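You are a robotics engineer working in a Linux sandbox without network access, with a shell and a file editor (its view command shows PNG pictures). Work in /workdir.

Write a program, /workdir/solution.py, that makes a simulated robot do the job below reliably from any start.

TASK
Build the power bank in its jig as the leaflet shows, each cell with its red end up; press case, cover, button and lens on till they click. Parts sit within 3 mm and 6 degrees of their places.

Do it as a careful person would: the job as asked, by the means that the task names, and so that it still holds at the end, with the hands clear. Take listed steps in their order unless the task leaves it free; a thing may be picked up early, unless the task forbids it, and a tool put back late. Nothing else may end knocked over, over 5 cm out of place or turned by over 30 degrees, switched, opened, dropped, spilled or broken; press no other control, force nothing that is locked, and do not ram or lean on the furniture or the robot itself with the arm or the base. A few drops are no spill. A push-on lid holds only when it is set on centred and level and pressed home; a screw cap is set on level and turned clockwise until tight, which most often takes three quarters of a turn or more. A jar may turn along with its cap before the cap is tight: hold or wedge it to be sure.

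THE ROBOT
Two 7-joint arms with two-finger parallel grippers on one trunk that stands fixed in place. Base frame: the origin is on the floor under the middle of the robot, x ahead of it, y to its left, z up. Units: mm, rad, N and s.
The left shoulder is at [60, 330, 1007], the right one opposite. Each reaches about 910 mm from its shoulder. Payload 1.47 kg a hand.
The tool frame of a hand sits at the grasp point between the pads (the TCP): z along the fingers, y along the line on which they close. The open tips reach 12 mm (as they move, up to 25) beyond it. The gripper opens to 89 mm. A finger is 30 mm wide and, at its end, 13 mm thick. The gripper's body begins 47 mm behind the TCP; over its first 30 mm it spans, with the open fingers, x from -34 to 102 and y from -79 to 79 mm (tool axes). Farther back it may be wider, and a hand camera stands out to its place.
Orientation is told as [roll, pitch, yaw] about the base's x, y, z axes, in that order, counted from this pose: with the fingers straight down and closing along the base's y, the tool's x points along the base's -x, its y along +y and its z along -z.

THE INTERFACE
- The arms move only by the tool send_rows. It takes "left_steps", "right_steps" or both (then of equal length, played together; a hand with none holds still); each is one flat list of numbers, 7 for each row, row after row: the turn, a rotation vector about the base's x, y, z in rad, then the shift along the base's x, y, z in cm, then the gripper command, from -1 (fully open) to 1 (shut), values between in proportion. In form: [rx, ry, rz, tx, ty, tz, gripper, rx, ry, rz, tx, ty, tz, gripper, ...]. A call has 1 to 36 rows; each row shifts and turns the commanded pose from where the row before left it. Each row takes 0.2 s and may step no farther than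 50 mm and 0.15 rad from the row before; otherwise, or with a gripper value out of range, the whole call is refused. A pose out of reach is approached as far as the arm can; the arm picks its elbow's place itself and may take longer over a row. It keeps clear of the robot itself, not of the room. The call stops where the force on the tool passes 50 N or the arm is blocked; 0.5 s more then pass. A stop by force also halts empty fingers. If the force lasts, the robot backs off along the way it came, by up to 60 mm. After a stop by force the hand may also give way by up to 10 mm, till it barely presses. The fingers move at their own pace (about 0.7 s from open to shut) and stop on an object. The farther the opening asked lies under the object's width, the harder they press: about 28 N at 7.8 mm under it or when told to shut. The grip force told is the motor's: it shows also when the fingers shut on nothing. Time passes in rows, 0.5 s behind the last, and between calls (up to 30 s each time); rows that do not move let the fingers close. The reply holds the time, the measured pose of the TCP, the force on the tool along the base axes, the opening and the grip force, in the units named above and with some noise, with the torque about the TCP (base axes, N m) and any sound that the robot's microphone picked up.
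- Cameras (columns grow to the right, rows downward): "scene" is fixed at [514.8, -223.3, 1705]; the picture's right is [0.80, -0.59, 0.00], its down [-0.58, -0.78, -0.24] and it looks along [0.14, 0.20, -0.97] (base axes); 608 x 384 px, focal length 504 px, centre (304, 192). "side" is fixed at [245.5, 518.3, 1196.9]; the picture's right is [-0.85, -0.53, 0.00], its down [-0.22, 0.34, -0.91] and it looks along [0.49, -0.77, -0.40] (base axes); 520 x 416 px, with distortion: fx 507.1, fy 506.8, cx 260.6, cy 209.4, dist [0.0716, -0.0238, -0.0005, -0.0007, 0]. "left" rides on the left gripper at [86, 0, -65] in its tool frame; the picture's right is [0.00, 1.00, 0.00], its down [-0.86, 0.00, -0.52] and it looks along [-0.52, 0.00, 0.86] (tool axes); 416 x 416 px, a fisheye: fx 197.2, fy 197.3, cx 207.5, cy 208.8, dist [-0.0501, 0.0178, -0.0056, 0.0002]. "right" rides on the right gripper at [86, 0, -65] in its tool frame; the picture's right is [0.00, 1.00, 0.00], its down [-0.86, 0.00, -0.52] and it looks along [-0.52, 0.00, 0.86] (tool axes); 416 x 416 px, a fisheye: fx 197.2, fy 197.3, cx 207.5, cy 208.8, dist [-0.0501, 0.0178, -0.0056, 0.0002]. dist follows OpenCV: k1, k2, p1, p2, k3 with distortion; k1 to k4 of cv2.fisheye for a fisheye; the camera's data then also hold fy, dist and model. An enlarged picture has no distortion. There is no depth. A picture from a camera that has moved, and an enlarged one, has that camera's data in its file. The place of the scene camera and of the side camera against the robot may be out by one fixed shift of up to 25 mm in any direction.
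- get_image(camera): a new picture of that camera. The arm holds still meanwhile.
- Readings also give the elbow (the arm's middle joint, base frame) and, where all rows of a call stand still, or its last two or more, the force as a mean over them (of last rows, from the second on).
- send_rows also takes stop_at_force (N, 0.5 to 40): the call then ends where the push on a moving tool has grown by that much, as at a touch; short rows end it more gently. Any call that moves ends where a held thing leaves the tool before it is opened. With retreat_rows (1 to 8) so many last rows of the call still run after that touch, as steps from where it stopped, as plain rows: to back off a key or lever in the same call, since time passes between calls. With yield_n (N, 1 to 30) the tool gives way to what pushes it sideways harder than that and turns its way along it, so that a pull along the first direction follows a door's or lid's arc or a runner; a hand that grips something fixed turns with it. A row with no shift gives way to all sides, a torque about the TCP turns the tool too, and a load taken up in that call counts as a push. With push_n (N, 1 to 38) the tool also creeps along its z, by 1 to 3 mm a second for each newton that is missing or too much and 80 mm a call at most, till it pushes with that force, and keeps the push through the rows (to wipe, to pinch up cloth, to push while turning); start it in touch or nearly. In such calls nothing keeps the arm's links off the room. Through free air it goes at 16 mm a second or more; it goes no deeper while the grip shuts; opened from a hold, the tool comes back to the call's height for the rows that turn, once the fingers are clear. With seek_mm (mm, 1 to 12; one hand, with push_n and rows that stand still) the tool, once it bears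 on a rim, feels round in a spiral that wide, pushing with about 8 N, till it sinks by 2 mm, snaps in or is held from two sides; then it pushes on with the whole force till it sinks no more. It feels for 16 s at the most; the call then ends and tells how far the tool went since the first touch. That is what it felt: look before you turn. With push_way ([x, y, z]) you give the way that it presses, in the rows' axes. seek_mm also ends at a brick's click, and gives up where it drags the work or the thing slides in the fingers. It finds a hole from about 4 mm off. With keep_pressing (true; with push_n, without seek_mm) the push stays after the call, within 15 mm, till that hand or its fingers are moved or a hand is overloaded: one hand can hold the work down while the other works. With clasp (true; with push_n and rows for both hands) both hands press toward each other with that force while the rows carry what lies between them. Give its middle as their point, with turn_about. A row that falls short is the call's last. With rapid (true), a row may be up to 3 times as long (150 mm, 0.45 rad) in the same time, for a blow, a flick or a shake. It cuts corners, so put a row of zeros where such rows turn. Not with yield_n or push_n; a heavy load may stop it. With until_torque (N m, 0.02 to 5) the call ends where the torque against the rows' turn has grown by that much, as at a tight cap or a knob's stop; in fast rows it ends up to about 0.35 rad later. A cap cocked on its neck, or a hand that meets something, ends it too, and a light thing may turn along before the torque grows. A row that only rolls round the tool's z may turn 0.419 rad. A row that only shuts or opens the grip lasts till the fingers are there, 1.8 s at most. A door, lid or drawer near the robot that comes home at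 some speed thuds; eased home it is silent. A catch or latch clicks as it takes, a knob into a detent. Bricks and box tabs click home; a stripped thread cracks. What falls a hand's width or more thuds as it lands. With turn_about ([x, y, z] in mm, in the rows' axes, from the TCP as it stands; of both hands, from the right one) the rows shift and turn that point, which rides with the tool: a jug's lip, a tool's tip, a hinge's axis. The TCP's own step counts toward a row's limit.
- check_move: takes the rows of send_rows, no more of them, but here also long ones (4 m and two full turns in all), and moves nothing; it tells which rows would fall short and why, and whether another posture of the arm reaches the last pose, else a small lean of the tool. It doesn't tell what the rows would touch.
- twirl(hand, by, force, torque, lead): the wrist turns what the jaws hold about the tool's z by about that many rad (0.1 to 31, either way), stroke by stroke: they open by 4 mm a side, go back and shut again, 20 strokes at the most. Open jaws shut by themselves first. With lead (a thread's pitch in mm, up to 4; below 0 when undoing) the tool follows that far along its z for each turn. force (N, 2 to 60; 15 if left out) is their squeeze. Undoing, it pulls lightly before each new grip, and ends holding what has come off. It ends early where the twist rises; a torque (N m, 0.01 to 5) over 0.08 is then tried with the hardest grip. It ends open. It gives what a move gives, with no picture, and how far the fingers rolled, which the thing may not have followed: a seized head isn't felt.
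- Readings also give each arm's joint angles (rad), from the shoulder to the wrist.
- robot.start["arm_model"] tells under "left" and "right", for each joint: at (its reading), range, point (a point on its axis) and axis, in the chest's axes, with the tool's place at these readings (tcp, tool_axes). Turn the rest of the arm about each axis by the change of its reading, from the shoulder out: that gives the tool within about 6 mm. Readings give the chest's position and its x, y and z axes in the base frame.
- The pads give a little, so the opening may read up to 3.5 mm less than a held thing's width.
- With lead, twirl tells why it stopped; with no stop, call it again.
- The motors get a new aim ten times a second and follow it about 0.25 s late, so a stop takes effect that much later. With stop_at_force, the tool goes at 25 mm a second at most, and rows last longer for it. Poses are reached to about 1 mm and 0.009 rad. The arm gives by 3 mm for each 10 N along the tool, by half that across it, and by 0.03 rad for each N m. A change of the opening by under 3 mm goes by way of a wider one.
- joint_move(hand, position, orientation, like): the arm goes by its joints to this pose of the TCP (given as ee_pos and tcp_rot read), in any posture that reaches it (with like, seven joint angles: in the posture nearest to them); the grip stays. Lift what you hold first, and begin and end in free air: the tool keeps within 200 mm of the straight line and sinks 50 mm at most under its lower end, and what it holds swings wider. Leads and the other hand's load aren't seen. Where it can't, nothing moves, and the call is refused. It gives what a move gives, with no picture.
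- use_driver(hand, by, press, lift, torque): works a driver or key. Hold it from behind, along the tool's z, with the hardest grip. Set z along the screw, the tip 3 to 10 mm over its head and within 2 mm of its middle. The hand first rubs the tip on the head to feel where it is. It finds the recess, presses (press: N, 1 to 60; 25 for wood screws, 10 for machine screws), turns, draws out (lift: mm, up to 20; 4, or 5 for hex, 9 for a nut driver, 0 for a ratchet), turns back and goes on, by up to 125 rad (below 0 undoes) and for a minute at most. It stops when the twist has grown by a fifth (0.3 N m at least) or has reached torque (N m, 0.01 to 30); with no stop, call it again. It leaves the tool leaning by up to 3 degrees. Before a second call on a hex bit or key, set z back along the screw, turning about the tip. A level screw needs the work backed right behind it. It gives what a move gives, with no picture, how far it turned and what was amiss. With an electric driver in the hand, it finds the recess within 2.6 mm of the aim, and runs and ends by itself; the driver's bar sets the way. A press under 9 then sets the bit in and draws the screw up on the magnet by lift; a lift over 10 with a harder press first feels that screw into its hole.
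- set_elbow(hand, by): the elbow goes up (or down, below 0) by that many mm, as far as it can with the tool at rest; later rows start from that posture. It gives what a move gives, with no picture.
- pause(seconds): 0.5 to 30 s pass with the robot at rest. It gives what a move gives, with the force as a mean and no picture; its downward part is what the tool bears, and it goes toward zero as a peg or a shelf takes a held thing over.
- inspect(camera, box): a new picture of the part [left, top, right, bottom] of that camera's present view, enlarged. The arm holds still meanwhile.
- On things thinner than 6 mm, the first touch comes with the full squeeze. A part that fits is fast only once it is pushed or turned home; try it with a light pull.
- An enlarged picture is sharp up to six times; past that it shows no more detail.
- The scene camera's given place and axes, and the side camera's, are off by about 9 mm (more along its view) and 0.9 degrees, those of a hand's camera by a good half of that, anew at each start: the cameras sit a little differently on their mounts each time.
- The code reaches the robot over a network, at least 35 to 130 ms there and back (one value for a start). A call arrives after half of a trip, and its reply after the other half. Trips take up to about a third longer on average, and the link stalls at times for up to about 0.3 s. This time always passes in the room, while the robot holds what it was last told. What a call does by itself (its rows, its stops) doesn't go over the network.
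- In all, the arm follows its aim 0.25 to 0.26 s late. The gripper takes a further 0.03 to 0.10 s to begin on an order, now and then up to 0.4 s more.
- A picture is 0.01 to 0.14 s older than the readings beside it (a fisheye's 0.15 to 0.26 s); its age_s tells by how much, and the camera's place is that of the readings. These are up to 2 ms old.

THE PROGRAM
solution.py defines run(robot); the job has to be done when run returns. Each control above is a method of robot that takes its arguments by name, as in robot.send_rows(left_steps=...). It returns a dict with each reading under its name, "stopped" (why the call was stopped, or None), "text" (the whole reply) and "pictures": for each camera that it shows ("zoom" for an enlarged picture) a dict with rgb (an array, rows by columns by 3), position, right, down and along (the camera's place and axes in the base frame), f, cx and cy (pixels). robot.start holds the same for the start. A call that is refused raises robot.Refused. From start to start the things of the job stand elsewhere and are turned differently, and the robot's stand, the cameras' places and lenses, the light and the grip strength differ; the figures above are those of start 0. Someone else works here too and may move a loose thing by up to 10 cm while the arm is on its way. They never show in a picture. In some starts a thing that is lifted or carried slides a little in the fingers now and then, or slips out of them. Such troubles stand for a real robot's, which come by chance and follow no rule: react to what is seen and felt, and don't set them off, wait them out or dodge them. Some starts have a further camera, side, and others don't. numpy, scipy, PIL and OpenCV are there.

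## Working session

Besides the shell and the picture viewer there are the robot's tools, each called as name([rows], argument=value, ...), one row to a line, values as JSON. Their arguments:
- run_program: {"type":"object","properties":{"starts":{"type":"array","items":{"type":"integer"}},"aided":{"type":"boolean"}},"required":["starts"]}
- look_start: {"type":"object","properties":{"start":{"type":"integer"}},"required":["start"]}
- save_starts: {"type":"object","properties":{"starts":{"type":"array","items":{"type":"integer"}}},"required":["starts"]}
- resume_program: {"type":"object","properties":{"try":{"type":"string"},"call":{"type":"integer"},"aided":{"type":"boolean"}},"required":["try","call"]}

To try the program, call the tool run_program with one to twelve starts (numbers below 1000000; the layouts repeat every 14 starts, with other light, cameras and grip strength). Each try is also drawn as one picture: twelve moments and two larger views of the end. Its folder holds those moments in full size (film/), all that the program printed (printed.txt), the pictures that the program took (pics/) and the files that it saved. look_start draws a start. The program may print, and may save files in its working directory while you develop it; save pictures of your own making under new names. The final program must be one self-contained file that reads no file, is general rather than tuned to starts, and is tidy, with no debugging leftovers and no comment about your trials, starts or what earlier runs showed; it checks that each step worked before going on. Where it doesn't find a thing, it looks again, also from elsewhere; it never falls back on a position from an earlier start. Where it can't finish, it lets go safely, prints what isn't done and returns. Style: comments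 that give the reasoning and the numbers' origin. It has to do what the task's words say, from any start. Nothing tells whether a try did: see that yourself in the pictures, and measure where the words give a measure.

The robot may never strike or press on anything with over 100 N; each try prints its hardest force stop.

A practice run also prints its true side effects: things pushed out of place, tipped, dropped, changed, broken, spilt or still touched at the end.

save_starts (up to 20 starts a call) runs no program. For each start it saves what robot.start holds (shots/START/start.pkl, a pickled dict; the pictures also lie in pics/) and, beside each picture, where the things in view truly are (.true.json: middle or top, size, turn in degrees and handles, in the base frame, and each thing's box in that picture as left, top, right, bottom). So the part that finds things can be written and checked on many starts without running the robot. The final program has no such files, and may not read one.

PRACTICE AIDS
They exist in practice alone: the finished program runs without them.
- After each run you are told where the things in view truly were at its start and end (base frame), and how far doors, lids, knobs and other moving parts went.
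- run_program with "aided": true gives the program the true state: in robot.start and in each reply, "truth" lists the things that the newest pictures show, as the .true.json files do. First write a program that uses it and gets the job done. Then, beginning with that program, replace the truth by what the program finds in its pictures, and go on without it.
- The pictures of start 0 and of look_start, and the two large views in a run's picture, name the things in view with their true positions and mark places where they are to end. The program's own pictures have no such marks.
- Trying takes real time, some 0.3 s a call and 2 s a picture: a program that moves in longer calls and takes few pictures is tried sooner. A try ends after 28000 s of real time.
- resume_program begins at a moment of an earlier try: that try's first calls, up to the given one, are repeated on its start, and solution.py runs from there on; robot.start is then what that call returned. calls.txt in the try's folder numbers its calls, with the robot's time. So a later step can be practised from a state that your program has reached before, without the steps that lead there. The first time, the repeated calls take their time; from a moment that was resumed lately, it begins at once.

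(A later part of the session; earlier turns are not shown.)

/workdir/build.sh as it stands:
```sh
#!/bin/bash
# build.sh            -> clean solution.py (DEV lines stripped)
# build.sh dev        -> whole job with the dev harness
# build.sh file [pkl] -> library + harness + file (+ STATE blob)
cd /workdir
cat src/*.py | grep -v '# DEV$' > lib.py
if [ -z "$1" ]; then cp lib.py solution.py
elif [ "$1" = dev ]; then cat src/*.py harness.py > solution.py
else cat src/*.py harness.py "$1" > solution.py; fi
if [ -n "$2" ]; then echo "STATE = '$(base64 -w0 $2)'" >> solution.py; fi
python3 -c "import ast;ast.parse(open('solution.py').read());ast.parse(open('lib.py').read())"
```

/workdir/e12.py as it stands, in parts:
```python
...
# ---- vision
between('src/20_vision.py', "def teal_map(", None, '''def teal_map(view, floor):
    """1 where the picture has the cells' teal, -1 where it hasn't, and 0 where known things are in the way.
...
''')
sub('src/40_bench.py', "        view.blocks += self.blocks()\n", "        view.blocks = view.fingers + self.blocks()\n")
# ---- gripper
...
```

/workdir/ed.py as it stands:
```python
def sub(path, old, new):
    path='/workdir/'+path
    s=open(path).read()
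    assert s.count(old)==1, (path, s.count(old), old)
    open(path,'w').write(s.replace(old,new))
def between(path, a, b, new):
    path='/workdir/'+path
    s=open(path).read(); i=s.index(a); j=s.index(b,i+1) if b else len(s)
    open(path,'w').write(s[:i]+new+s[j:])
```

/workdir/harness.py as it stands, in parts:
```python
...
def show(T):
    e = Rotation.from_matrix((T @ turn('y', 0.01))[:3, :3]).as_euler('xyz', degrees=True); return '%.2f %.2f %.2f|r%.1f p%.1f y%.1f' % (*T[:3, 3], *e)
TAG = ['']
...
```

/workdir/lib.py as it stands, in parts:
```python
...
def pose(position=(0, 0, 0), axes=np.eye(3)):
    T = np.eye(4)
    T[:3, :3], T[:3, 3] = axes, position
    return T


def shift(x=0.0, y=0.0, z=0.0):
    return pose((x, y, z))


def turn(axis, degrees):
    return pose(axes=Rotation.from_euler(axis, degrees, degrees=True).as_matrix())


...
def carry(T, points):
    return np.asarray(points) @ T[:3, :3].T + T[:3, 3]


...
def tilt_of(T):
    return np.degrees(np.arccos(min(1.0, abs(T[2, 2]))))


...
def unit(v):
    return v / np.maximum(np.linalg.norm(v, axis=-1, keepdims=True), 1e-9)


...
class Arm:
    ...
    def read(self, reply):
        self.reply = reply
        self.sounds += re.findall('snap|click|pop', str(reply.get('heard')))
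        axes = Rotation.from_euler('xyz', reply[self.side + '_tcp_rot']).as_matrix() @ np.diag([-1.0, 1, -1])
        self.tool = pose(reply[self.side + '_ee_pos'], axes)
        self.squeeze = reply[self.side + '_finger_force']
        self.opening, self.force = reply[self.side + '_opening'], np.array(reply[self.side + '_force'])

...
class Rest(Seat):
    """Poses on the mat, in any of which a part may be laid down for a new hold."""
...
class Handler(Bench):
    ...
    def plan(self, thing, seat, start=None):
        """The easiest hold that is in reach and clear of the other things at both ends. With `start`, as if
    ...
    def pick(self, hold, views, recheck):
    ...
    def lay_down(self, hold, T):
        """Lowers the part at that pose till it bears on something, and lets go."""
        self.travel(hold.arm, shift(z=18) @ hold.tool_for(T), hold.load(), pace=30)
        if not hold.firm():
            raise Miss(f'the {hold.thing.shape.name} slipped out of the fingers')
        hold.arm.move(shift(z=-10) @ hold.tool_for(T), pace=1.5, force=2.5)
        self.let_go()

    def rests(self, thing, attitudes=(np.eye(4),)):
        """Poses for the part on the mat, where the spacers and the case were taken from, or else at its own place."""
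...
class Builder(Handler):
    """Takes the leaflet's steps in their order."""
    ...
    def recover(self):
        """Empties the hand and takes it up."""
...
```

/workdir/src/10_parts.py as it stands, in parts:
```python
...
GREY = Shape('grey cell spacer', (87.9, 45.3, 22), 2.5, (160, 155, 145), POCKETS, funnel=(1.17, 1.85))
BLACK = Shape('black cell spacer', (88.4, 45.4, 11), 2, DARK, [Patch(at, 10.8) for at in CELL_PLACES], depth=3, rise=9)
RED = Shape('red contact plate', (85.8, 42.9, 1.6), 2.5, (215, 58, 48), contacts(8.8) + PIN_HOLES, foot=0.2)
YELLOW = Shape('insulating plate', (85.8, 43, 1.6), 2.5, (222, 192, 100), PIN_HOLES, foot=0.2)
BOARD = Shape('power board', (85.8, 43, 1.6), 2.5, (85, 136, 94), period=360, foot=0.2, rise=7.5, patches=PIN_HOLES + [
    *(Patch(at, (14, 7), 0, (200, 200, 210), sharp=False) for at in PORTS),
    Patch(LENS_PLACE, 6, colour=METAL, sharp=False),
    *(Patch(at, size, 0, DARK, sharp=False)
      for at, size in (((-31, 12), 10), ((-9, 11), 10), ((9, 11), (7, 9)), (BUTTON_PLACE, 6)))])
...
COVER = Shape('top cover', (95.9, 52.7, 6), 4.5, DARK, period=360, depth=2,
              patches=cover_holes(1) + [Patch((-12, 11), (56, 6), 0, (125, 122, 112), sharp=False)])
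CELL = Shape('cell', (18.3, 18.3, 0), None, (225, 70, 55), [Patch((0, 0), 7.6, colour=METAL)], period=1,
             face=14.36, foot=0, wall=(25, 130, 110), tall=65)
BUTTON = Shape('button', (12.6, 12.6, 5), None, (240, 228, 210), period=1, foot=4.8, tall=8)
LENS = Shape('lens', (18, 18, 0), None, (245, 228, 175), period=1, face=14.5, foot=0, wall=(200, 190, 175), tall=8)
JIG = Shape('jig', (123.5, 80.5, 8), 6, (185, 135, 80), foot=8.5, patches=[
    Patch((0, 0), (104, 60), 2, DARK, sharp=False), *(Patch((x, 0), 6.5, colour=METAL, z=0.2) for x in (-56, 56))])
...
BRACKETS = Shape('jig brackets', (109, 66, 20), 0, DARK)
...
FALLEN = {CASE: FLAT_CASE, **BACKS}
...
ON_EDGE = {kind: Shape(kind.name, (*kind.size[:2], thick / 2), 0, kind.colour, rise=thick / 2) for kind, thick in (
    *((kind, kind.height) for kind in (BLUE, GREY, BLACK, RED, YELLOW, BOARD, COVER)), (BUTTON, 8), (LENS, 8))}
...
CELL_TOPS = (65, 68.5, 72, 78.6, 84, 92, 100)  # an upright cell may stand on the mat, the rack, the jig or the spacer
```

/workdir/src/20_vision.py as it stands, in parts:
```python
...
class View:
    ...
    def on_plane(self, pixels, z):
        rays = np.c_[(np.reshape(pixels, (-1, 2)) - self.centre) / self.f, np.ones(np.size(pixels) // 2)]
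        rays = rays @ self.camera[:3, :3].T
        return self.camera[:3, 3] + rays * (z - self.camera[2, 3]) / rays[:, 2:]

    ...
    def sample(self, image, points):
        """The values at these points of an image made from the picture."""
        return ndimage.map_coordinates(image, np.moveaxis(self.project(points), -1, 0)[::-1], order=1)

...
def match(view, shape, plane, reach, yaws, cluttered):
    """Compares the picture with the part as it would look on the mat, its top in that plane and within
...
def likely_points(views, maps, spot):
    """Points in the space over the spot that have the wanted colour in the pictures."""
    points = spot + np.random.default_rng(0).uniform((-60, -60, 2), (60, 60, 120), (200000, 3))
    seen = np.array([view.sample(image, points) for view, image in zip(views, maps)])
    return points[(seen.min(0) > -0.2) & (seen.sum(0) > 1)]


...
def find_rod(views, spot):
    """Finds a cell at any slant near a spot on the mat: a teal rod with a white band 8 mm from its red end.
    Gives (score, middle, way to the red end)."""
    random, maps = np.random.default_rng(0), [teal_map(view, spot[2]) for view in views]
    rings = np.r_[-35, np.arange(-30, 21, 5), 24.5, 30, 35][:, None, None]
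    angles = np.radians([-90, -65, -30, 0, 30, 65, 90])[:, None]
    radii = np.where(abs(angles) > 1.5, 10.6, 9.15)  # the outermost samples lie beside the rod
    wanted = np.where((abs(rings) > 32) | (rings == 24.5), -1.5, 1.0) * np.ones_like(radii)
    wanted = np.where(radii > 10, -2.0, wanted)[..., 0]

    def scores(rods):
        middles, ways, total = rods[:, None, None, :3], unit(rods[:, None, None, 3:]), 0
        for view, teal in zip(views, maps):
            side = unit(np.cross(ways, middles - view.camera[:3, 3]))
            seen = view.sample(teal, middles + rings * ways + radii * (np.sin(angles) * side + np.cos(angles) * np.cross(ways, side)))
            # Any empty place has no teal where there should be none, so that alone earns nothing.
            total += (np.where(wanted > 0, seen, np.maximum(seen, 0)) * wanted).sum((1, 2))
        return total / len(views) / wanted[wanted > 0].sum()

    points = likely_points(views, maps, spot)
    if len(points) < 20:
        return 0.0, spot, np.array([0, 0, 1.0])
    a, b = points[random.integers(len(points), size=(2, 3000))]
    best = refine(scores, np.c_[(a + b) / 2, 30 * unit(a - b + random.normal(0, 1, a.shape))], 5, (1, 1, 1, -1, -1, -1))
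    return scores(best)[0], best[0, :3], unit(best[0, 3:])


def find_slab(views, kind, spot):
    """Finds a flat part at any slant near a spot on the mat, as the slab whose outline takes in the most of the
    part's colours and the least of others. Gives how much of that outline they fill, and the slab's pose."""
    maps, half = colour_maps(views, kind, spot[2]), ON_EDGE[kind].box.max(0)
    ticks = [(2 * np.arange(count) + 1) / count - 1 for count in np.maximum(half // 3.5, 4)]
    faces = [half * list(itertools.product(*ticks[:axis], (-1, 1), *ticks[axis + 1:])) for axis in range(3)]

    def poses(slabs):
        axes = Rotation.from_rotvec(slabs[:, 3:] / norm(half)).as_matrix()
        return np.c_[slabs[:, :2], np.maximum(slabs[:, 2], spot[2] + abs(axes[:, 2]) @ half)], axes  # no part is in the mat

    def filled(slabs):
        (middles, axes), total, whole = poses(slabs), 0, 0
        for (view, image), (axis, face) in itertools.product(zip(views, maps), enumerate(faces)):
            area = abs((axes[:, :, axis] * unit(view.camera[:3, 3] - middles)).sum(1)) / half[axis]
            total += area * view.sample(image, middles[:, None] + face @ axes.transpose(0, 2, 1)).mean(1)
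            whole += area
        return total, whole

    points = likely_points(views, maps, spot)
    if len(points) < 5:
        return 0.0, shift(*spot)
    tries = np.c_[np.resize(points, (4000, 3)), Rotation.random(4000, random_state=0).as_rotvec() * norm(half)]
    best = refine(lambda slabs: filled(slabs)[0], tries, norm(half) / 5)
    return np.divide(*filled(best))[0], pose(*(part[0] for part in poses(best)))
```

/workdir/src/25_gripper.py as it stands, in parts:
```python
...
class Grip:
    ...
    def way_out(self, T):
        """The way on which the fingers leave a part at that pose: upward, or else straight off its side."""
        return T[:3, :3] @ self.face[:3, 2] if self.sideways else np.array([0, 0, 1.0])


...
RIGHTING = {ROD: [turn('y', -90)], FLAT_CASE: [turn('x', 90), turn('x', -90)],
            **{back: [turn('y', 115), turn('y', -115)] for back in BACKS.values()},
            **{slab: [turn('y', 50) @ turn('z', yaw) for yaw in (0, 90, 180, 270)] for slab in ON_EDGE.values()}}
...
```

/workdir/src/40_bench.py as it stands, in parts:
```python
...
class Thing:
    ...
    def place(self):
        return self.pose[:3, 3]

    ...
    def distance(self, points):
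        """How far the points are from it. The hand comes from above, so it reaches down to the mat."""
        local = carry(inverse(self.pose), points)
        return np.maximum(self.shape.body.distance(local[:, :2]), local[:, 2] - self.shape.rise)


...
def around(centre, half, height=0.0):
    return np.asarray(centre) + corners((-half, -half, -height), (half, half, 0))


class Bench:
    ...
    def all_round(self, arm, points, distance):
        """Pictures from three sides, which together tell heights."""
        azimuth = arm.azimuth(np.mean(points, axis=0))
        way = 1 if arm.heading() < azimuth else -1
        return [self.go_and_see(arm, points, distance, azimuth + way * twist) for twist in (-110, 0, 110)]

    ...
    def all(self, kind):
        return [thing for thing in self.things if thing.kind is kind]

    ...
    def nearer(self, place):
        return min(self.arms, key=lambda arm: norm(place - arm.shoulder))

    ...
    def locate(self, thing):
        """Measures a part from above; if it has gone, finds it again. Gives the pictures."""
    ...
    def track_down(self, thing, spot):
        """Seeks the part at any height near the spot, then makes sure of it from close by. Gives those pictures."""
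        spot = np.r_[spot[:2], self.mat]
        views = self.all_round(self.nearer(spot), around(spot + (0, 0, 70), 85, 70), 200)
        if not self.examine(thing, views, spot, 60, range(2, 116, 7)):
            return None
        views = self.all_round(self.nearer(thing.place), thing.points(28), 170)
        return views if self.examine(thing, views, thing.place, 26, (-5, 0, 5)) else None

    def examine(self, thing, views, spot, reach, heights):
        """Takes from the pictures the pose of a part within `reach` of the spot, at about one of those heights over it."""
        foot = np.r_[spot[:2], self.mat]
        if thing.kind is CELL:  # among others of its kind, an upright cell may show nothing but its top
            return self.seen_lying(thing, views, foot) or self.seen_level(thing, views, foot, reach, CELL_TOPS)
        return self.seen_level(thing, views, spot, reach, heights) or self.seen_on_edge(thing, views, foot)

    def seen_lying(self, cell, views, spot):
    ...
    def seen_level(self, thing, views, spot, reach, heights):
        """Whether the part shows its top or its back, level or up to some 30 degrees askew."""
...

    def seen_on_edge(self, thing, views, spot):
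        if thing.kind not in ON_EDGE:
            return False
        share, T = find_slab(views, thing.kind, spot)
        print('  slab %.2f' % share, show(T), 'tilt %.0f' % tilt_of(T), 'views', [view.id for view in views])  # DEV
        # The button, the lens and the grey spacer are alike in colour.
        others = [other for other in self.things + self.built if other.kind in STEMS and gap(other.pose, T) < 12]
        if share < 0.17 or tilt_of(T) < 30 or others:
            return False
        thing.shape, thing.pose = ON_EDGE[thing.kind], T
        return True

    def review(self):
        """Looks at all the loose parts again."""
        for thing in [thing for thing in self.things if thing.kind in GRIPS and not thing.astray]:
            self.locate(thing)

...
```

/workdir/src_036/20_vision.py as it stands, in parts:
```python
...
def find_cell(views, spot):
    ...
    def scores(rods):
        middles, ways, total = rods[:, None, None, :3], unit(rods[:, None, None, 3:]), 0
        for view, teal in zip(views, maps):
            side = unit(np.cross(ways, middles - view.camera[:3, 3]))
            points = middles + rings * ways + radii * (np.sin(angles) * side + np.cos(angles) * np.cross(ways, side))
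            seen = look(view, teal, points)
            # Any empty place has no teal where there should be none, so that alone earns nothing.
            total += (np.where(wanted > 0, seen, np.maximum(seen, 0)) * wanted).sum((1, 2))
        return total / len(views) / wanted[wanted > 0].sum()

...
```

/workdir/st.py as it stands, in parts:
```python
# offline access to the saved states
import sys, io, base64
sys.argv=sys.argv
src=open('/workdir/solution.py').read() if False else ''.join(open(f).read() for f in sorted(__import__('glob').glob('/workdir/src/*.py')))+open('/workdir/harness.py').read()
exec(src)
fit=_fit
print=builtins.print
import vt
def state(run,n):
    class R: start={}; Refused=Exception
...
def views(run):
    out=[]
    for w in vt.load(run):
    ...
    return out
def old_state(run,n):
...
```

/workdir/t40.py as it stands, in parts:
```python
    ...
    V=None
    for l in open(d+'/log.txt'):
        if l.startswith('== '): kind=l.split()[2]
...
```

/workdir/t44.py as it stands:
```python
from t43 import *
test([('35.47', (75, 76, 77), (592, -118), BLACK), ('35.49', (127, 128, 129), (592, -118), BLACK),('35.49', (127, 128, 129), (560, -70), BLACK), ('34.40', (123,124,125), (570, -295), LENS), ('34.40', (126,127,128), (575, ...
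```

View /tmp/a.png

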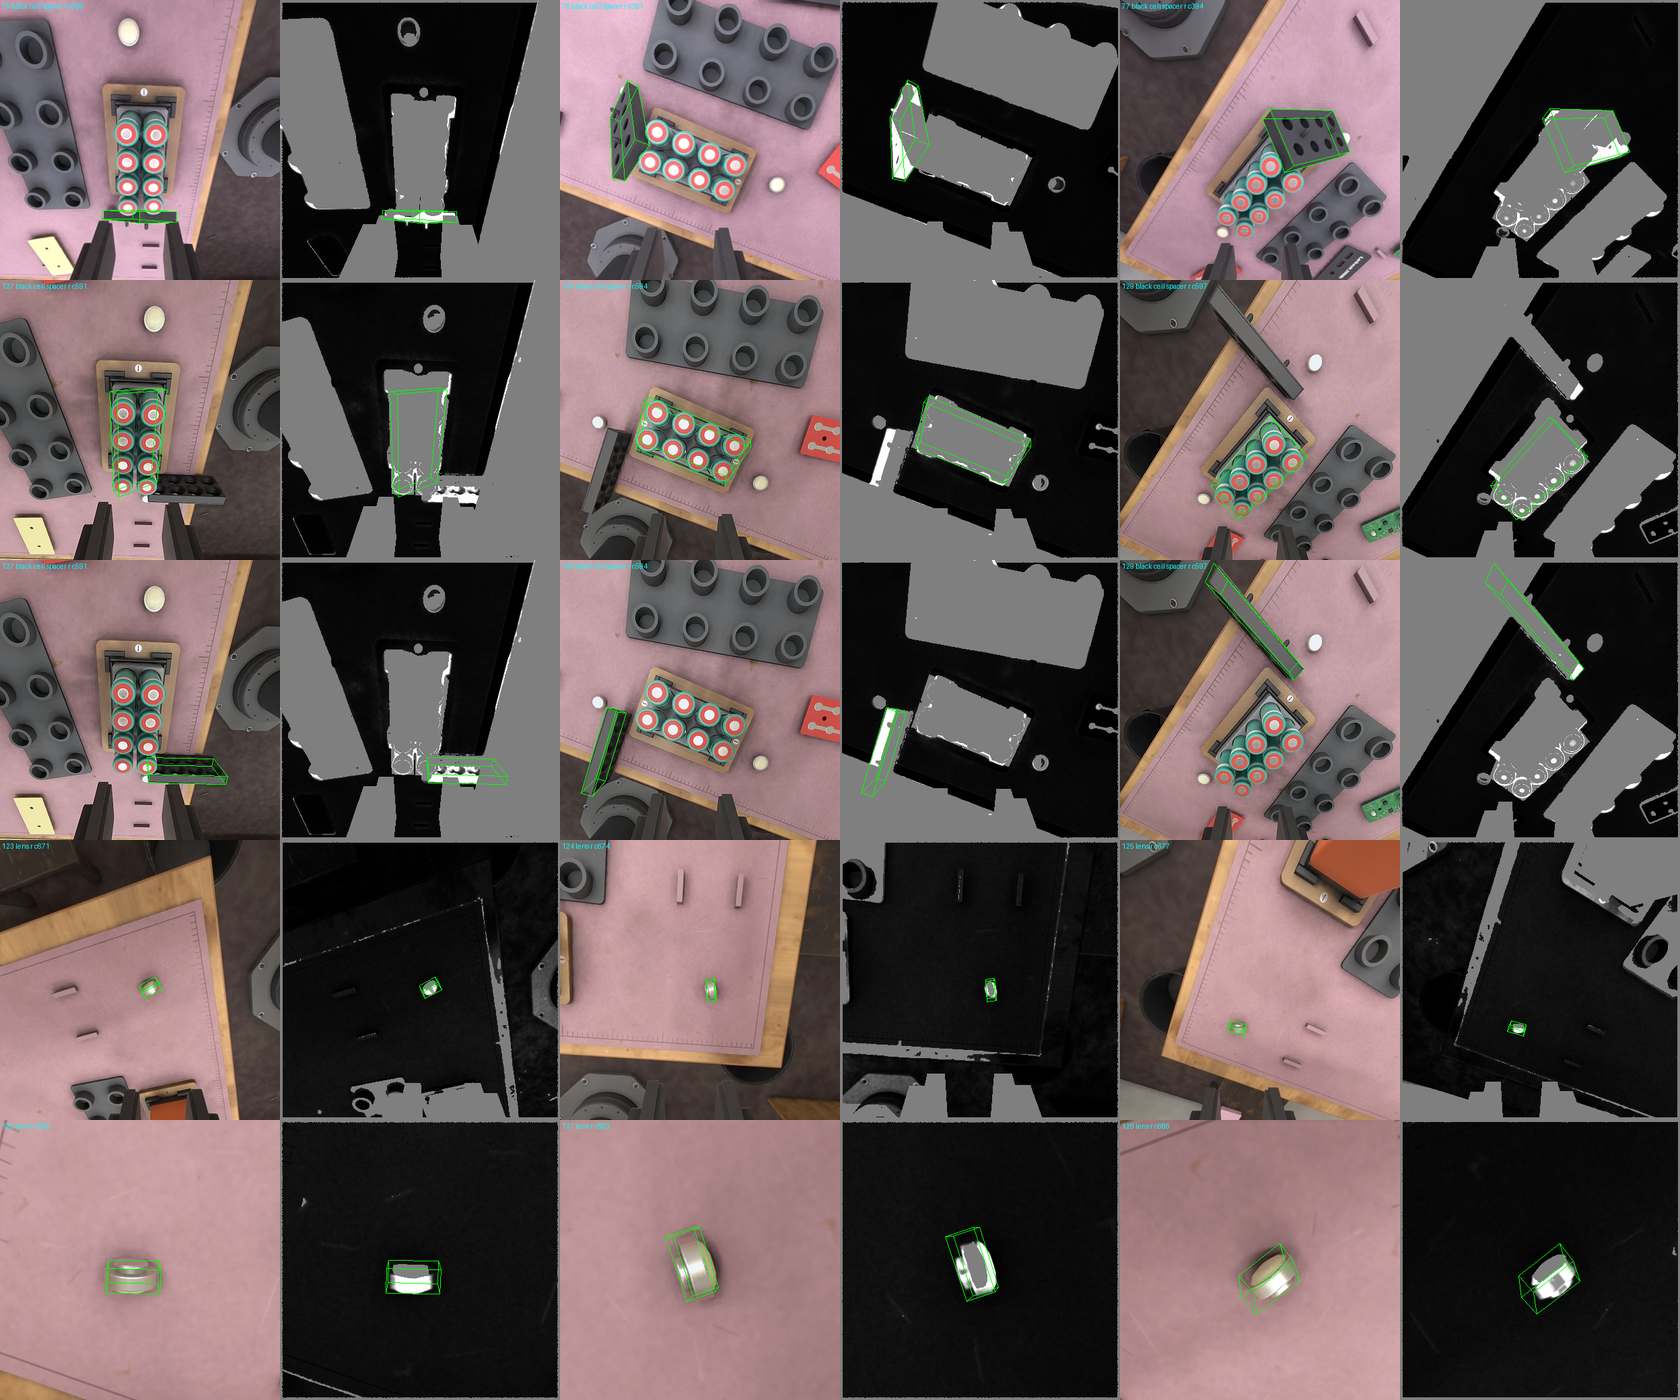

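```bash
cd /workdir; cat > e13.py <<'E'
from ed import *
sub('src/20_vision.py', """            seen = view.sample(teal, middles + rings * ways + radii * (np.sin(angles) * side + np.cos(angles) * np.cross(ways, side)))
""", """            points = middles + rings * ways + radii * (np.sin(angles) * side + np.cos(angles) * np.cross(ways, side))
            seen = view.sample(teal, points)
""")
sub('src/20_vision.py', """def find_slab(views, kind, spot):
    \"\"\"Finds a flat part at any slant near a spot on the mat, as the slab whose outline takes in the most of the
    part's colours and the least of others. Gives how much of that outline they fill, and the slab's pose.\"\"\"
""", """def find_slab(views, kind, spot, free):
    \"\"\"Finds a flat part at any slant near a spot on the mat, as the slab whose outline takes in the most of the
    part's colours and the least of others. Gives how much of that outline they fill, and the slab's pose.
    `free` tells which points are outside the known things.\"\"\"
""")
sub('src/20_vision.py', """ticks[axis + 1:])) for axis in range(3)]
""", """ticks[axis + 1:])) for axis in range(3)]
    for face in faces if kind.round else ():  # from a square to a disc
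        face[:, :2] *= 0.9 * abs(unit(face[:, :2])).max(1, keepdims=True)
""")
sub('src/20_vision.py', """    points = likely_points(views, maps, spot)
    if len(points) < 5:
""", """    points = likely_points(views, maps, spot)
    points = points[free(points)]
    if len(points) < 5:
""")
between('src/40_bench.py', "    def seen_on_edge(", "    def review(", '''    def seen_on_edge(self, thing, views, spot):
        def free(points):
            return np.all([other.distance(points) > 2 for other in self.things + self.built], axis=0)

        if thing.kind not in ON_EDGE:
            return False
        share, T = find_slab(views, thing.kind, spot, free)
        print('  slab %.2f' % share, show(T), 'tilt %.0f' % tilt_of(T), 'views', [view.id for view in views])  # DEV
        if share < 0.12 or tilt_of(T) < 30 or free(carry(T, ON_EDGE[thing.kind].box / 3)).mean() < 0.7:
            return False
        thing.shape, thing.pose = ON_EDGE[thing.kind], T
        return True

''')
E
python3 e13.py; ./build.sh
cat > t45.py <<'E'
from st import *
import glob,re,sys
kinds={k.name:k for k in ON_EDGE}
def job(d):
    run=d[5:8].lstrip('0')+'.'+d.split('start')[1]
    V=None; seen=set(); n=None
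    for l in open(d+'/log.txt'):
        m=re.match(r'== (\d+) (.*?)  call',l)
        if m: n,name=int(m[1]),m[2]
        m=re.match(r'  examine (?:front |FALLEN )?(\S+) (\S+) (\S+) (\S+) (\S+)\|.*views \[(.*)\]',l)
        if m and name in kinds and m[6] not in seen:
            seen.add(m[6]); V=V or views(run); kind=kinds[name]
            try: vs=[V[int(i)] for i in m[6].split(',')]
            except IndexError: continue
            if vs[0].tag!=name: continue
            b=old_state(run,n); th=b.all(kind)[0]; b.things.remove(th)
            free=lambda p: np.all([o.distance(p)>2 for o in b.things+b.built],axis=0)
            spot=np.r_[np.mean([v.on_plane(np.array(v.rgb.shape[1::-1])/2,b.mat+20)[0] for v in vs],0)[:2],b.mat]
            s,T=find_slab(vs,kind,spot,free)
            fr=free(carry(T, ON_EDGE[kind].box / 3)).mean()
            print(run,name,m[6],'flat',m[1],m[2],m[3],m[4],m[5],'| slab %.2f'%s,T[:3,3].round(),'tilt %.0f'%tilt_of(T),'free %.2f'%fr,'ACCEPT' if s>.12 and tilt_of(T)>30 and fr>.7 else '',flush=True)
ds=sorted(glob.glob('runs/035*')+glob.glob('runs/034*')+glob.glob('runs/030*'),reverse=True)
for d in ds[int(sys.argv[1])::2]:
    try: job(d)
    except Exception as e: print(d,'ERR',repr(e))
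E
(OMP_NUM_THREADS=1 python3 t45.py 0 > /tmp/s0.txt 2>&1 &) ; (OMP_NUM_THREADS=1 python3 t45.py 1 > /tmp/s1.txt 2>&1 &) ; sleep 500; cat /tmp/s0.txt /tmp/s1.txt | cut -c1-190
```

```text
35.54 blue contact plate 22, 23, 24 flat 0.78 0.92 585.05 -100.03 758.70 | slab 0.05 [ 578. -112.  770.] tilt 49 free 0.75 
35.54 blue contact plate 25, 26, 27 flat 0.80 1.00 585.32 -100.03 759.20 | slab 0.12 [ 581. -102.  768.] tilt 31 free 1.00 
35.54 blue contact plate 29, 30, 31 flat 0.88 1.00 576.01 58.69 746.85 | slab 0.04 [582.  56. 784.] tilt 70 free 1.00 
35.54 blue contact plate 32, 33, 34 flat 0.91 1.00 575.94 58.71 747.24 | slab 0.13 [562.  63. 786.] tilt 81 free 1.00 ACCEPT
35.54 grey cell spacer 40, 41, 42 flat 0.58 0.90 585.17 -166.48 778.53 | slab 0.30 [ 585. -168.  767.] tilt 21 free 1.00 
35.54 grey cell spacer 43, 44, 45 flat 0.58 0.96 585.21 -166.07 778.89 | slab 0.27 [ 585. -168.  769.] tilt 13 free 1.00 
35.54 black cell spacer 82, 83, 84 flat 0.34 0.22 593.03 -118.80 816.10 | slab 0.05 [ 588. -117.  787.] tilt 48 free 0.12 
35.54 black cell spacer 86, 87, 88 flat 0.63 0.97 634.79 8.24 758.86 | slab 0.18 [634.   5. 756.] tilt 23 free 1.00 
35.54 black cell spacer 89, 90, 91 flat 0.63 0.98 634.87 8.14 759.34 | slab 0.27 [635.   6. 756.] tilt 7 free 1.00 
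35.54 red contact plate 97, 98, 99 flat 0.33 0.03 596.17 -118.62 817.83 | slab 0.24 [584. -94. 780.] tilt 64 free 0.00 
35.54 red contact plate 101, 102, 103 flat 0.82 0.95 605.83 -231.38 737.56 | slab 0.06 [ 593. -140.  832.] tilt 54 free 0.50 
35.54 red contact plate 104, 105, 106 flat 0.82 1.00 605.78 -231.67 738.35 | slab 0.03 [ 665. -172.  785.] tilt 76 free 1.00 
35.54 red contact plate 107, 108, 109 flat 0.87 0.97 566.51 -290.82 738.16 | slab -0.06 [ 564. -280.  783.] tilt 83 free 1.00 
35.54 red contact plate 110, 111, 112 flat 0.91 1.00 566.48 -290.75 738.55 | slab 0.00 [ 562. -293.  738.] tilt 0 free 1.00 
35.54 lens 138, 139, 140 flat 0.67 0.93 575.00 -189.93 741.67 | slab 0.06 [ 569. -174.  800.] tilt 82 free 1.00 
35.54 lens 141, 142, 143 flat 0.68 0.68 574.65 -190.40 747.99 | slab 0.18 [ 574. -189.  750.] tilt 59 free 1.00 ACCEPT
35.52 blue contact plate 28, 29, 30 flat 0.86 0.99 563.87 63.54 744.87 | slab 0.06 [563.  58. 784.] tilt 73 free 1.00 
35.52 blue contact plate 31, 32, 33 flat 0.89 1.00 563.89 63.63 745.72 | slab 0.09 [555.  67. 786.] tilt 83 free 1.00 
35.52 grey cell spacer 40, 41, 42 flat 0.73 0.95 549.27 -292.57 758.95 | slab 0.00 [ 542. -282.  787.] tilt 77 free 1.00 
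35.52 grey cell spacer 43, 44, 45 flat 0.75 1.00 549.22 -292.55 759.13 | slab -0.04 [ 539. -282.  786.] tilt 86 free 1.00 
35.50 blue contact plate 30, 31, 32 flat 0.85 1.00 566.91 55.65 745.53 | slab 0.05 [572.  55. 783.] tilt 69 free 1.00 
35.50 blue contact plate 33, 34, 35 flat 0.86 0.91 566.62 55.57 745.81 | slab 0.01 [630.  40. 861.] tilt 30 free 1.00 
35.50 insulating plate 166, 167, 168 flat 0.46 1.00 858.19 63.19 739.00 | slab 0.00 [769.  47. 737.] tilt 0 free 1.00 
35.50 insulating plate 169, 170, 171 flat 0.87 0.89 857.70 63.46 739.03 | slab 0.00 [848.  64. 737.] tilt 0 free 1.00 
35.50 power board 177, 178, 179 flat 0.70 0.90 787.51 -58.02 741.59 | slab 0.00 [812.  18. 758.] tilt 71 free 1.00 
35.50 power board 180, 181, 182 flat 0.72 0.90 787.69 -57.99 741.37 | slab 0.05 [792. -62. 776.] tilt 64 free 1.00 
35.50 lens 201, 202, 203 flat 0.89 0.47 600.37 -212.13 748.39 | slab 0.09 [ 600. -213.  745.] tilt 21 free 1.00 
35.50 lens 204, 205, 206 flat 0.86 0.50 600.09 -211.97 746.34 | slab 0.08 [ 584. -175.  750.] tilt 85 free 0.38 
35.50 lens 243, 244, 245 flat 0.85 0.52 600.31 -211.94 745.71 | slab 0.08 [ 600. -212.  746.] tilt 35 free 1.00 
35.50 lens 246, 247, 248 flat 0.86 0.46 600.26 -212.40 745.77 | slab 0.21 [ 600. -213.  746.] tilt 18 free 1.00 
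35.48 power board 69, 70, 71 flat 0.70 0.80 792.87 -29.65 741.95 | slab 0.10 [961. -26. 811.] tilt 89 free 1.00 
35.48 power board 72, 73, 74 flat 0.73 0.96 792.80 -29.58 743.18 | slab 0.08 [801. -28. 762.] tilt 51 free 1.00 
35.48 top cover 85, 86, 87 flat 0.48 0.07 592.34 -118.00 835.44 | slab 0.28 [595. -74. 788.] tilt 88 free 0.00 
35.48 top cover 89, 90, 91 flat 0.70 0.95 765.71 -160.42 749.84 | slab 0.06 [ 762. -163.  750.] tilt 17 free 1.00 
35.48 top cover 92, 93, 94 flat 0.71 0.98 765.43 -160.41 750.27 | slab 0.05 [ 732. -182.  761.] tilt 23 free 1.00 
35.48 top cover 96, 97, 98 flat 0.69 0.85 766.00 -158.56 744.06 | slab 0.01 [ 700. -154.  765.] tilt 72 free 0.88 
35.48 top cover 99, 100, 101 flat 0.69 0.89 766.02 -158.87 744.06 | slab 0.00 [ 703. -148.  782.] tilt 55 free 1.00 
35.48 button 108, 109, 110 flat 0.37 0.40 584.05 -181.81 818.74 | slab 0.41 [613. -70. 776.] tilt 35 free 0.50 
35.48 button 112, 113, 114 flat 0.89 0.79 572.76 -27.84 744.97 | slab 0.16 [573. -28. 746.] tilt 41 free 1.00 ACCEPT
35.48 button 115, 116, 117 flat 0.89 0.88 572.82 -27.63 745.39 | slab 0.25 [572. -27. 746.] tilt 39 free 1.00 ACCEPT
35.48 lens 123, 124, 125 flat 0.56 0.99 587.44 -204.92 744.27 | slab 0.17 [603. -93. 837.] tilt 26 free 0.50 
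35.48 lens 126, 127, 128 flat 0.84 0.60 587.62 -204.69 742.72 | slab 0.27 [ 587. -205.  748.] tilt 42 free 1.00 ACCEPT
35.46 black cell spacer 77, 78, 79 flat 0.74 0.87 678.89 53.32 748.50 | slab -0.04 [671.  36. 784.] tilt 89 free 1.00 
35.46 black cell spacer 80, 81, 82 flat 0.75 0.90 679.04 53.28 748.17 | slab -0.01 [670.  35. 783.] tilt 86 free 1.00 
35.46 red contact plate 88, 89, 90 flat 0.37 0.00 592.26 -118.50 816.27 | slab 0.08 [ 594. -114.  810.] tilt 30 free 0.00 
35.46 red contact plate 92, 93, 94 flat 0.80 1.00 643.34 -264.52 744.43 | slab 0.05 [ 724. -257.  786.] tilt 47 free 0.00 
35.46 red contact plate 95, 96, 97 flat 0.83 1.00 643.22 -264.62 744.54 | slab 0.01 [ 678. -176.  803.] tilt 82 free 1.00 
34.44 power board 82, 83, 84 flat 0.79 0.83 636.32 22.38 738.40 | slab 0.11 [609. -75. 785.] tilt 86 free 0.25 
34.44 power board 85, 86, 87 flat 0.82 0.85 636.11 22.11 738.10 | slab -0.11 [628.  29. 782.] tilt 88 free 1.00 
34.44 power board 89, 90, 91 flat 0.80 0.84 636.99 21.57 738.07 | slab 0.02 [590. -66. 835.] tilt 82 free 1.00 
34.44 power board 92, 93, 94 flat 0.82 0.96 636.83 21.44 738.60 | slab -0.12 [626.  30. 782.] tilt 89 free 1.00 
34.44 lens 114, 115, 116 flat 0.81 0.81 542.44 -275.38 745.30 | slab 0.20 [ 542. -276.  747.] tilt 35 free 1.00 ACCEPT
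34.44 lens 117, 118, 119 flat 0.81 0.63 542.72 -275.86 743.14 | slab 0.28 [ 542. -276.  748.] tilt 34 free 1.00 ACCEPT
34.42 blue contact plate 21, 22, 23 flat 0.90 1.00 573.51 60.88 745.71 | slab 0.13 [558.  71. 785.] tilt 84 free 1.00 ACCEPT
34.42 blue contact plate 24, 25, 26 flat 0.90 1.00 573.33 61.04 745.83 | slab 0.16 [558.  65. 786.] tilt 82 free 1.00 ACCEPT
34.42 blue contact plate 27, 28, 29 flat 0.90 1.00 573.91 60.87 745.41 | slab 0.12 [559.  70. 785.] tilt 83 free 1.00 ACCEPT
35.53 blue contact plate 21, 22, 23 flat 0.85 1.00 563.34 63.30 746.13 | slab 0.02 [573.  61. 785.] tilt 73 free 1.00 
35.53 blue contact plate 24, 25, 26 flat 0.89 1.00 563.22 63.44 746.93 | slab 0.04 [570.  61. 784.] tilt 72 free 1.00 
35.51 insulating plate 67, 68, 69 flat 0.68 1.00 649.28 -81.84 742.90 | slab 0.02 [ 613. -105.  779.] tilt 60 free 0.50 
35.51 insulating plate 70, 71, 72 flat 0.76 1.00 648.80 -82.02 743.82 | slab 0.02 [ 618. -115.  772.] tilt 84 free 0.50 
35.51 insulating plate 74, 75, 76 flat 0.91 1.00 668.34 54.48 738.77 | slab 0.00 [664.  49. 738.] tilt 0 free 1.00 
35.51 insulating plate 77, 78, 79 flat 0.92 1.00 668.32 54.51 739.10 | slab 0.00 [663.  54. 738.] tilt 0 free 1.00 
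35.51 power board 85, 86, 87 flat 0.57 0.00 591.41 -118.40 821.04 | slab 0.04 [ 586. -142.  781.] tilt 65 free 0.00 
35.51 power board 89, 90, 91 flat 0.41 0.00 705.14 -195.34 736.94 | slab 0.00 [ 713. -191.  738.] tilt 0 free 0.00 
35.51 power board 92, 93, 94 flat 0.39 0.00 833.03 -191.98 751.99 | slab 0.00 [ 839. -188.  738.] tilt 0 free 0.00 
35.51 power board 95, 96, 97 flat 0.58 0.91 711.34 -83.89 755.82 | slab 0.02 [709. -86. 749.] tilt 21 free 0.75 
35.51 power board 98, 99, 100 flat 0.60 0.97 711.19 -83.72 756.54 | slab 0.08 [710. -93. 760.] tilt 17 free 1.00 
35.49 blue contact plate 22, 23, 24 flat 0.48 0.00 591.86 -116.16 771.91 | slab 0.09 [662. -51. 800.] tilt 58 free 0.75 
35.49 blue contact plate 26, 27, 28 flat 0.85 1.00 572.38 14.57 746.58 | slab 0.07 [576.  14. 784.] tilt 71 free 1.00 
35.49 blue contact plate 29, 30, 31 flat 0.89 1.00 572.17 14.55 746.96 | slab 0.04 [648.  53. 779.] tilt 64 free 1.00 
35.49 black cell spacer 127, 128, 129 flat 0.35 0.19 592.74 -116.33 816.78 | slab 0.19 [530. -44. 761.] tilt 82 free 1.00 ACCEPT
35.49 black cell spacer 131, 132, 133 flat 0.35 0.24 711.86 -49.35 738.39 | slab 0.04 [595. -90. 841.] tilt 65 free 1.00 
35.49 black cell spacer 134, 135, 136 flat 0.25 0.13 479.10 123.65 738.84 | slab 0.00 [475.  47. 737.] tilt 0 free 1.00 
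35.49 black cell spacer 138, 139, 140 flat 0.36 0.26 735.95 -155.05 739.32 | slab 0.01 [ 720. -116.  762.] tilt 44 free 0.75 
35.49 black cell spacer 143, 144, 145 flat 0.29 0.17 822.27 -35.48 748.56 | slab -0.45 [819. -31. 780.] tilt 62 free 1.00 
35.47 blue contact plate 22, 23, 24 flat 0.50 0.00 592.01 -116.85 769.27 | slab 0.05 [666. -89. 813.] tilt 37 free 1.00 
35.47 blue contact plate 26, 27, 28 flat 0.85 0.97 586.82 54.75 745.80 | slab 0.04 [593.  53. 784.] tilt 71 free 1.00 
35.47 blue contact plate 29, 30, 31 flat 0.88 1.00 587.04 54.87 746.10 | slab 0.00 [651.  92. 833.] tilt 61 free 1.00 
35.47 black cell spacer 75, 76, 77 flat 0.36 0.18 592.68 -116.68 818.35 | slab 0.27 [597. -50. 780.] tilt 53 free 1.00 ACCEPT
35.47 black cell spacer 79, 80, 81 flat 0.38 0.25 694.31 -181.68 740.54 | slab 0.01 [ 713. -146.  788.] tilt 56 free 1.00 
35.47 black cell spacer 82, 83, 84 flat 0.25 0.14 478.21 -12.12 739.29 | slab 0.00 [478.  39. 737.] tilt 0 free 1.00 
35.47 black cell spacer 88, 89, 90 flat 0.35 0.24 719.44 -69.91 738.55 | slab 0.00 [721. -60. 737.] tilt 0 free 0.00 
35.47 black cell spacer 92, 93, 94 flat 0.32 0.14 590.03 -116.07 818.82 | slab 0.25 [598. -50. 781.] tilt 54 free 1.00 ACCEPT
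35.47 black cell spacer 99, 100, 101 flat 0.36 0.21 687.63 -71.83 741.46 | slab 0.26 [597. -50. 780.] tilt 54 free 1.00 ACCEPT
34.43 grey cell spacer 28, 29, 30 flat 0.77 0.91 555.06 -285.85 758.79 | slab -0.03 [ 551. -283.  784.] tilt 80 free 1.00 
34.43 grey cell spacer 31, 32, 33 flat 0.80 0.98 555.18 -285.92 759.07 | slab -0.02 [ 546. -283.  782.] tilt 87 free 1.00 
34.43 power board 78, 79, 80 flat 0.90 0.90 580.99 -288.56 744.57 | slab -0.05 [ 596. -280.  780.] tilt 74 free 1.00 
34.43 power board 81, 82, 83 flat 0.90 1.00 581.08 -288.92 744.85 | slab 0.06 [ 575. -281.  784.] tilt 83 free 1.00 
34.43 power board 84, 85, 86 flat 0.78 0.77 591.34 -304.17 738.57 | slab 0.00 [ 575. -288.  738.] tilt 0 free 1.00 
34.43 power board 87, 88, 89 flat 0.80 0.89 591.48 -304.35 738.43 | slab -0.04 [ 596. -306.  782.] tilt 81 free 1.00 
34.43 button 103, 104, 105 flat 0.88 0.70 665.09 60.86 743.19 | slab 0.00 [668.  56. 738.] tilt 0 free 1.00 
34.43 button 106, 107, 108 flat 0.90 0.86 665.27 60.86 743.29 | slab 0.04 [666.  69. 774.] tilt 86 free 1.00 
34.41 blue contact plate 22, 23, 24 flat 0.91 1.00 581.02 66.93 745.03 | slab 0.12 [566.  75. 787.] tilt 83 free 1.00 
34.41 blue contact plate 25, 26, 27 flat 0.90 0.98 581.19 67.08 745.07 | slab 0.07 [588.  84. 781.] tilt 69 free 1.00 
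34.41 blue contact plate 28, 29, 30 flat 0.88 0.96 582.48 67.52 745.08 | slab 0.05 [588.  73. 783.] tilt 69 free 1.00 
34.41 blue contact plate 31, 32, 33 flat 0.89 0.94 582.42 67.50 744.80 | slab 0.17 [567.  72. 786.] tilt 82 free 1.00 ACCEPT
```

```bash
cd /workdir; pkill -f t45.py; cat > e14.py <<'E'
from ed import *
sub('src/40_bench.py', """        spot = np.r_[spot[:2], self.mat]
        views = self.all_round(self.nearer(spot), around(spot + (0, 0, 70), 85, 70), 200)
        if not self.examine(thing, views, spot, 60, range(2, 116, 7)):
            return None
        views = self.all_round(self.nearer(thing.place), thing.points(28), 170)
        return views if self.examine(thing, views, thing.place, 26, (-5, 0, 5)) else None
""", """        spot, heights = np.r_[spot[:2], self.mat], np.arange(2, 116, 7)
        views = self.all_round(self.nearer(spot), around(spot + (0, 0, 70), 85, 70), 200)
        if not self.examine(thing, views, spot, 60, heights):
            return None
        views = self.all_round(self.nearer(thing.place), thing.points(28), 170)
        if thing.shape in thing.looks:  # otherwise its height is open yet: a flat part's rim may pass for one on edge
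            heights = thing.place[2] - self.mat + np.array([-5, 0, 5])
        return views if self.examine(thing, views, np.r_[thing.place[:2], self.mat], 26, heights) else None
""")
sub('src/40_bench.py', """        \"\"\"Takes from the pictures the pose of a part within `reach` of the spot, at about one of those heights over it.\"\"\"
        foot = np.r_[spot[:2], self.mat]
        if thing.kind is CELL:  # among others of its kind, an upright cell may show nothing but its top
            return self.seen_lying(thing, views, foot) or self.seen_level(thing, views, foot, reach, CELL_TOPS)
        return self.seen_level(thing, views, spot, reach, heights) or self.seen_on_edge(thing, views, foot)
""", """        \"\"\"Takes from the pictures the pose of a part within `reach` of a spot on the mat, at about one of those heights.\"\"\"
        if thing.kind is CELL:  # among others of its kind, an upright cell may show nothing but its top
            return self.seen_lying(thing, views, spot) or self.seen_level(thing, views, spot, reach, CELL_TOPS)
        return self.seen_level(thing, views, spot, reach, heights) or self.seen_on_edge(thing, views, spot)
""")
sub('src/40_bench.py', """        if share < 0.12 or tilt_of(T) < 30 or free(carry(T, ON_EDGE[thing.kind].box / 3)).mean() < 0.7:
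""", """        steep = tilt_of(T) > (65 if thing.kind.round else 30)  # a round part's slant is the less sure
        if share < 0.12 or not steep or free(carry(T, ON_EDGE[thing.kind].box / 3)).mean() < 0.7:
""")
E
python3 e14.py; ./build.sh; python3 t44.py
cat > d17.py <<'E'
def stand(self, th, seat):
    kind = th.kind
    for k in range(3):
        views = self.locate(th)
        if kind in (GREY, BUTTON, LENS) or kind is BLACK and self.mode % 2:
            goal = Rest([shift(z=0) @ T for T in self.rests(th, [turn('y', 90), turn('y', -90)])], self.mat)
            if kind.round: goal.poses += [shift(z=6) @ T for T in goal.poses]
        else:
            poses = []
            centre = seat.pose[:3, 3]
            for a in (68, -68):
                att = turn('y', a); box = carry(att, kind.box)
                for yaw in (0, 180):
                    A = turn('z', yaw) @ att; box = carry(A, kind.box); top = box[box[:, 2].argmax()]; foot = box[box[:, 2].argmin()]
                    if top[0] > foot[0]:
                        poses.append(shift(centre[0] - 28 - 4 * (kind is COVER) - box[:, 0].max(), centre[1], self.mat - foot[2]) @ A)
            goal = Rest(poses, self.mat)
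        if kind.round or not goal.poses: pass
        built = self.built; self.built = []
        things = self.things; self.things = [t for t in things if t.kind not in (JIG, BRACKETS)]
        hold = self.plan(th, goal); last = bool(hold)
        if not hold:
            self.built, self.things = built, things
            stage = self.rests(th); self.built = []; self.things = [t for t in things if t.kind not in (JIG, BRACKETS)]
            goal = Rest([T for T in stage if self.plan(th, goal, T)], self.mat)
            self.built, self.things = built, things
            hold = self.plan(th, goal)
        self.built, self.things = built, things
        if not hold: print('FLIP no hold', kind.name, len(goal.poses)); return
        print('  FLIP plan', last, hold.arm.side, 'w', hold.grip.width, 'depth', hold.grip.depth, 'pitch', hold.grip.pitch, 'at', hold.grip.at, 'tilt %.0f %.0f' % (tilt_of(hold.start @ hold.grip.pose), tilt_of(hold.goal @ hold.grip.pose)), show(hold.start), '->', show(hold.goal))
        self.pick(hold, views, False)
        self.lay_down(hold, hold.goal)
        if last: return
_install = Builder.install
def _inst(self, seat):
    plans = [(1, 10, 12, 16), (10, 11, 15, 17), (1, 10, 13, 17), (10, 12, 15, 16)]
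    if not hasattr(self, 'flips'):
        self.mode = int(self.things[0].place[0] * 1000) % 4; self.flips = plans[self.mode]; print('flips', self.flips)
    if len(self.built) in self.flips:
        TAG[0] = 'flip'
        try: stand(self, self.all(seat.shape)[0], seat)
        except Miss as m: print('FLIP miss', m); self.recover()
    return _install(self, seat)
Builder.install = _inst
E
cat > t46.py <<'E'
from st import *
import time
exec(open('d17.py').read())
def fake_locate(self, th): return []
class Done(Exception): pass
def fake_pick(self,*a): raise Done
Builder.locate=fake_locate; Builder.pick=fake_pick
for n,kind in ((1,GREY),(10,BLACK),(10,BLACK),(11,RED),(12,YELLOW),(13,BOARD),(15,COVER),(16,BUTTON),(17,LENS)):
    b=state('35.46',n); b.mode=globals()['m']=globals().get('m',0)+1
    t=time.time()
    try: stand(b,b.all(kind)[0],b.seat)
    except Done: pass
    print(kind.name,'%.1fs'%(time.time()-t))
# plans for slabs
for run,n,kind,T in (('35.47',10,BLACK,shift(597.2,-49.8,780)@pose(axes=Rotation.from_euler('xyz',(143.2,41.5,41.9),degrees=True).as_matrix())),
   ('35.49',10,BLACK,shift(530.3,-43.7,761)@pose(axes=Rotation.from_euler('xyz',(98.3,.5,1.1),degrees=True).as_matrix())),
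   ('34.40',17,LENS,shift(575.3,-310.3,746.7)@pose(axes=Rotation.from_euler('xyz',(-96.6,0,20.7),degrees=True).as_matrix())),
   ('35.46',16,BUTTON,shift(575.3,-310.3,743.7)@pose(axes=Rotation.from_euler('xyz',(-96.6,20,20.7),degrees=True).as_matrix())),
   ('35.46',11,RED,shift(550,-118,777.3)@turn('y',-68)),('35.46',15,COVER,shift(544,-118,783)@turn('y',-68)),('35.46',1,GREY,shift(570,-298,781.3)@turn('y',-90))):
    b=state(run,n); th=b.all(kind)[0]; th.shape,th.pose,th.astray=ON_EDGE[kind],T,True
    if kind is GREY: b.vacant=[th.first[:2]]
    t=time.time(); goal=Rest(b.rests(th,RIGHTING[th.shape]),b.mat); h=b.plan(th,goal)
    print(kind.name,len(goal.poses),'%.1fs'%(time.time()-t),h and (h.arm.side,h.grip.pitch,h.grip.at,h.tight,'tilt %.0f %.0f'%(tilt_of(h.start@h.grip.pose),tilt_of(h.goal@h.grip.pose)),'out',h.grip.way_out(h.start),h.grip.way_out(h.goal),show(h.goal)))
E
python3 t46.py
```

```text
  FLIP plan True right w 46 depth 10 pitch -20 at [0. 0. 0.] tilt 20 70 590.16 -295.71 759.19|r-0.0 p-0.0 y91.1 -> 590.16 -306.71 781.22|r-0.0 p-90.0 y90.0
grey cell spacer 0.1s
  FLIP plan True left w 46 depth 7 pitch 0 at [0. 0. 0.] tilt 0 68 677.04 54.35 748.37|r-0.0 p-0.2 y99.3 -> 537.13 -117.89 782.37|r0.0 p68.0 y180.0
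black cell spacer 0.1s
  FLIP plan True right w 46 depth 7 pitch -20 at [0. 0. 0.] tilt 20 70 677.04 54.35 748.37|r-0.0 p-0.2 y99.3 -> 590.16 -294.71 781.47|r-180.0 p90.0 y-90.0
black cell spacer 0.1s
  FLIP plan True right w 43 depth 4.0 pitch -40 at [-26.   0.   0.] tilt 40 28 660.31 -302.10 748.16|r-0.4 p-0.1 y90.0 -> 546.71 -118.50 777.64|r0.0 p68.0 y180.0
red contact plate 1.5s
  FLIP plan False left w 86 depth 4.0 pitch 20 at [0. 0. 0.] tilt 19 20 753.34 68.38 747.74|r0.9 p0.2 y83.5 -> 677.04 54.35 738.87|r0.0 p0.0 y90.0
insulating plate 4.5s
  FLIP plan True left w 35 depth 5.2 pitch 15 at [-22.5 -10.    7.5] tilt 24 69 813.61 2.92 751.27|r8.6 p-3.4 y-87.9 -> 546.71 -118.50 777.64|r0.0 p68.0 y180.0
power board 0.1s
  FLIP plan False right w 73.6 depth 2.3 pitch 30 at [ 11.2 -10.3   0. ] tilt 30 30 839.84 -166.53 743.30|r-0.0 p-0.0 y-91.0 -> 731.46 -284.67 743.27|r0.0 p0.0 y-90.0
top cover 2.2s
  FLIP plan True right w 12.8 depth 4.6 pitch -30 at [0. 0. 0.] tilt 30 60 565.47 -21.73 744.75|r-0.0 p0.0 y-0.0 -> 673.04 54.35 743.57|r0.0 p-90.0 y0.0
button 2.1s
  FLIP plan True right w 18 depth 5.4 pitch -30 at [0. 0. 0.] tilt 30 60 594.82 -194.22 745.58|r-0.0 p0.0 y-0.0 -> 673.04 54.35 746.27|r0.0 p-90.0 y0.0
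lens 1.7s
black cell spacer 180 0.6s ('right', 45, array([36.2,  0. ,  0. ]), np.False_, 'tilt 38 57', 'out', array([ 0.83, -0.33,  0.45]), array([0.  , 0.64, 0.77]), '565.84 -322.35 758.41|r50.0 p0.0 y0.0')
black cell spacer 240 0.2s ('right', 0, array([0., 0., 0.]), np.False_, 'tilt 8 40', 'out', array([ 0.01, -0.14,  0.99]), array([0.  , 0.64, 0.77]), '574.02 -322.82 758.22|r50.0 p0.0 y0.0')
lens 720 0.4s ('right', 0, array([0., 0., 0.]), np.False_, 'tilt 7 40', 'out', array([-0.04,  0.11,  0.99]), array([ 0.32, -0.56,  0.77]), '566.88 -289.83 761.55|r-50.0 p0.0 y30.0')
button 720 0.4s ('right', 0, array([0., 0., 0.]), np.False_, 'tilt 21 40', 'out', array([0.28, 0.23, 0.93]), array([ 0.32, -0.56,  0.77]), '588.47 -292.79 759.66|r-50.0 p0.0 y30.0')
red contact plate 340 0.8s None
top cover 720 1.1s None
grey cell spacer 80 0.1s ('right', 0, array([0., 0., 0.]), np.False_, 'tilt 0 40', 'out', array([ 0., -0.,  1.]), array([0.32, 0.56, 0.77]), '578.37 -316.12 778.00|r0.0 p-50.0 y60.0')Traceback (most recent call last):
  File "/workdir/t44.py", line 2, in <module>
    test([('35.47', (75, 76, 77), (592, -118), BLACK), ('35.49', (127, 128, 129), (592, -118), BLACK),('35.49', (127, 128, 129), (560, -70), BLACK), ('34.40', (123,124,125), (570, -295), LENS), ('34.40', (126,127,128), (575, -310), LENS)])
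    ~~~~^^^^^^^^^^^^^^^^^^^^^^^^^^^^^^^^^^^^^^^^^^^^^^^^^^^^^^^^^^^^^^^^^^^^^^^^^^^^^^^^^^^^^^^^^^^^^^^^^^^^^^^^^^^^^^^^^^^^^^^^^^^^^^^^^^^^^^^^^^^^^^^^^^^^^^^^^^^^^^^^^^^^^^^^^^^^^^^^^^^^^^^^^^^^^^^^^^^^^^^^^^^^^^^^^^^^^^^^^^^^^^^^^^^^^^^
  File "/workdir/t43.py", line 17, in test
    s, T = find_slab(vs, kind, np.r_[spot, 737.3])
           ~~~~~~~~~^^^^^^^^^^^^^^^^^^^^^^^^^^^^^^
TypeError: find_slab() missing 1 required positional argument: 'free'
```

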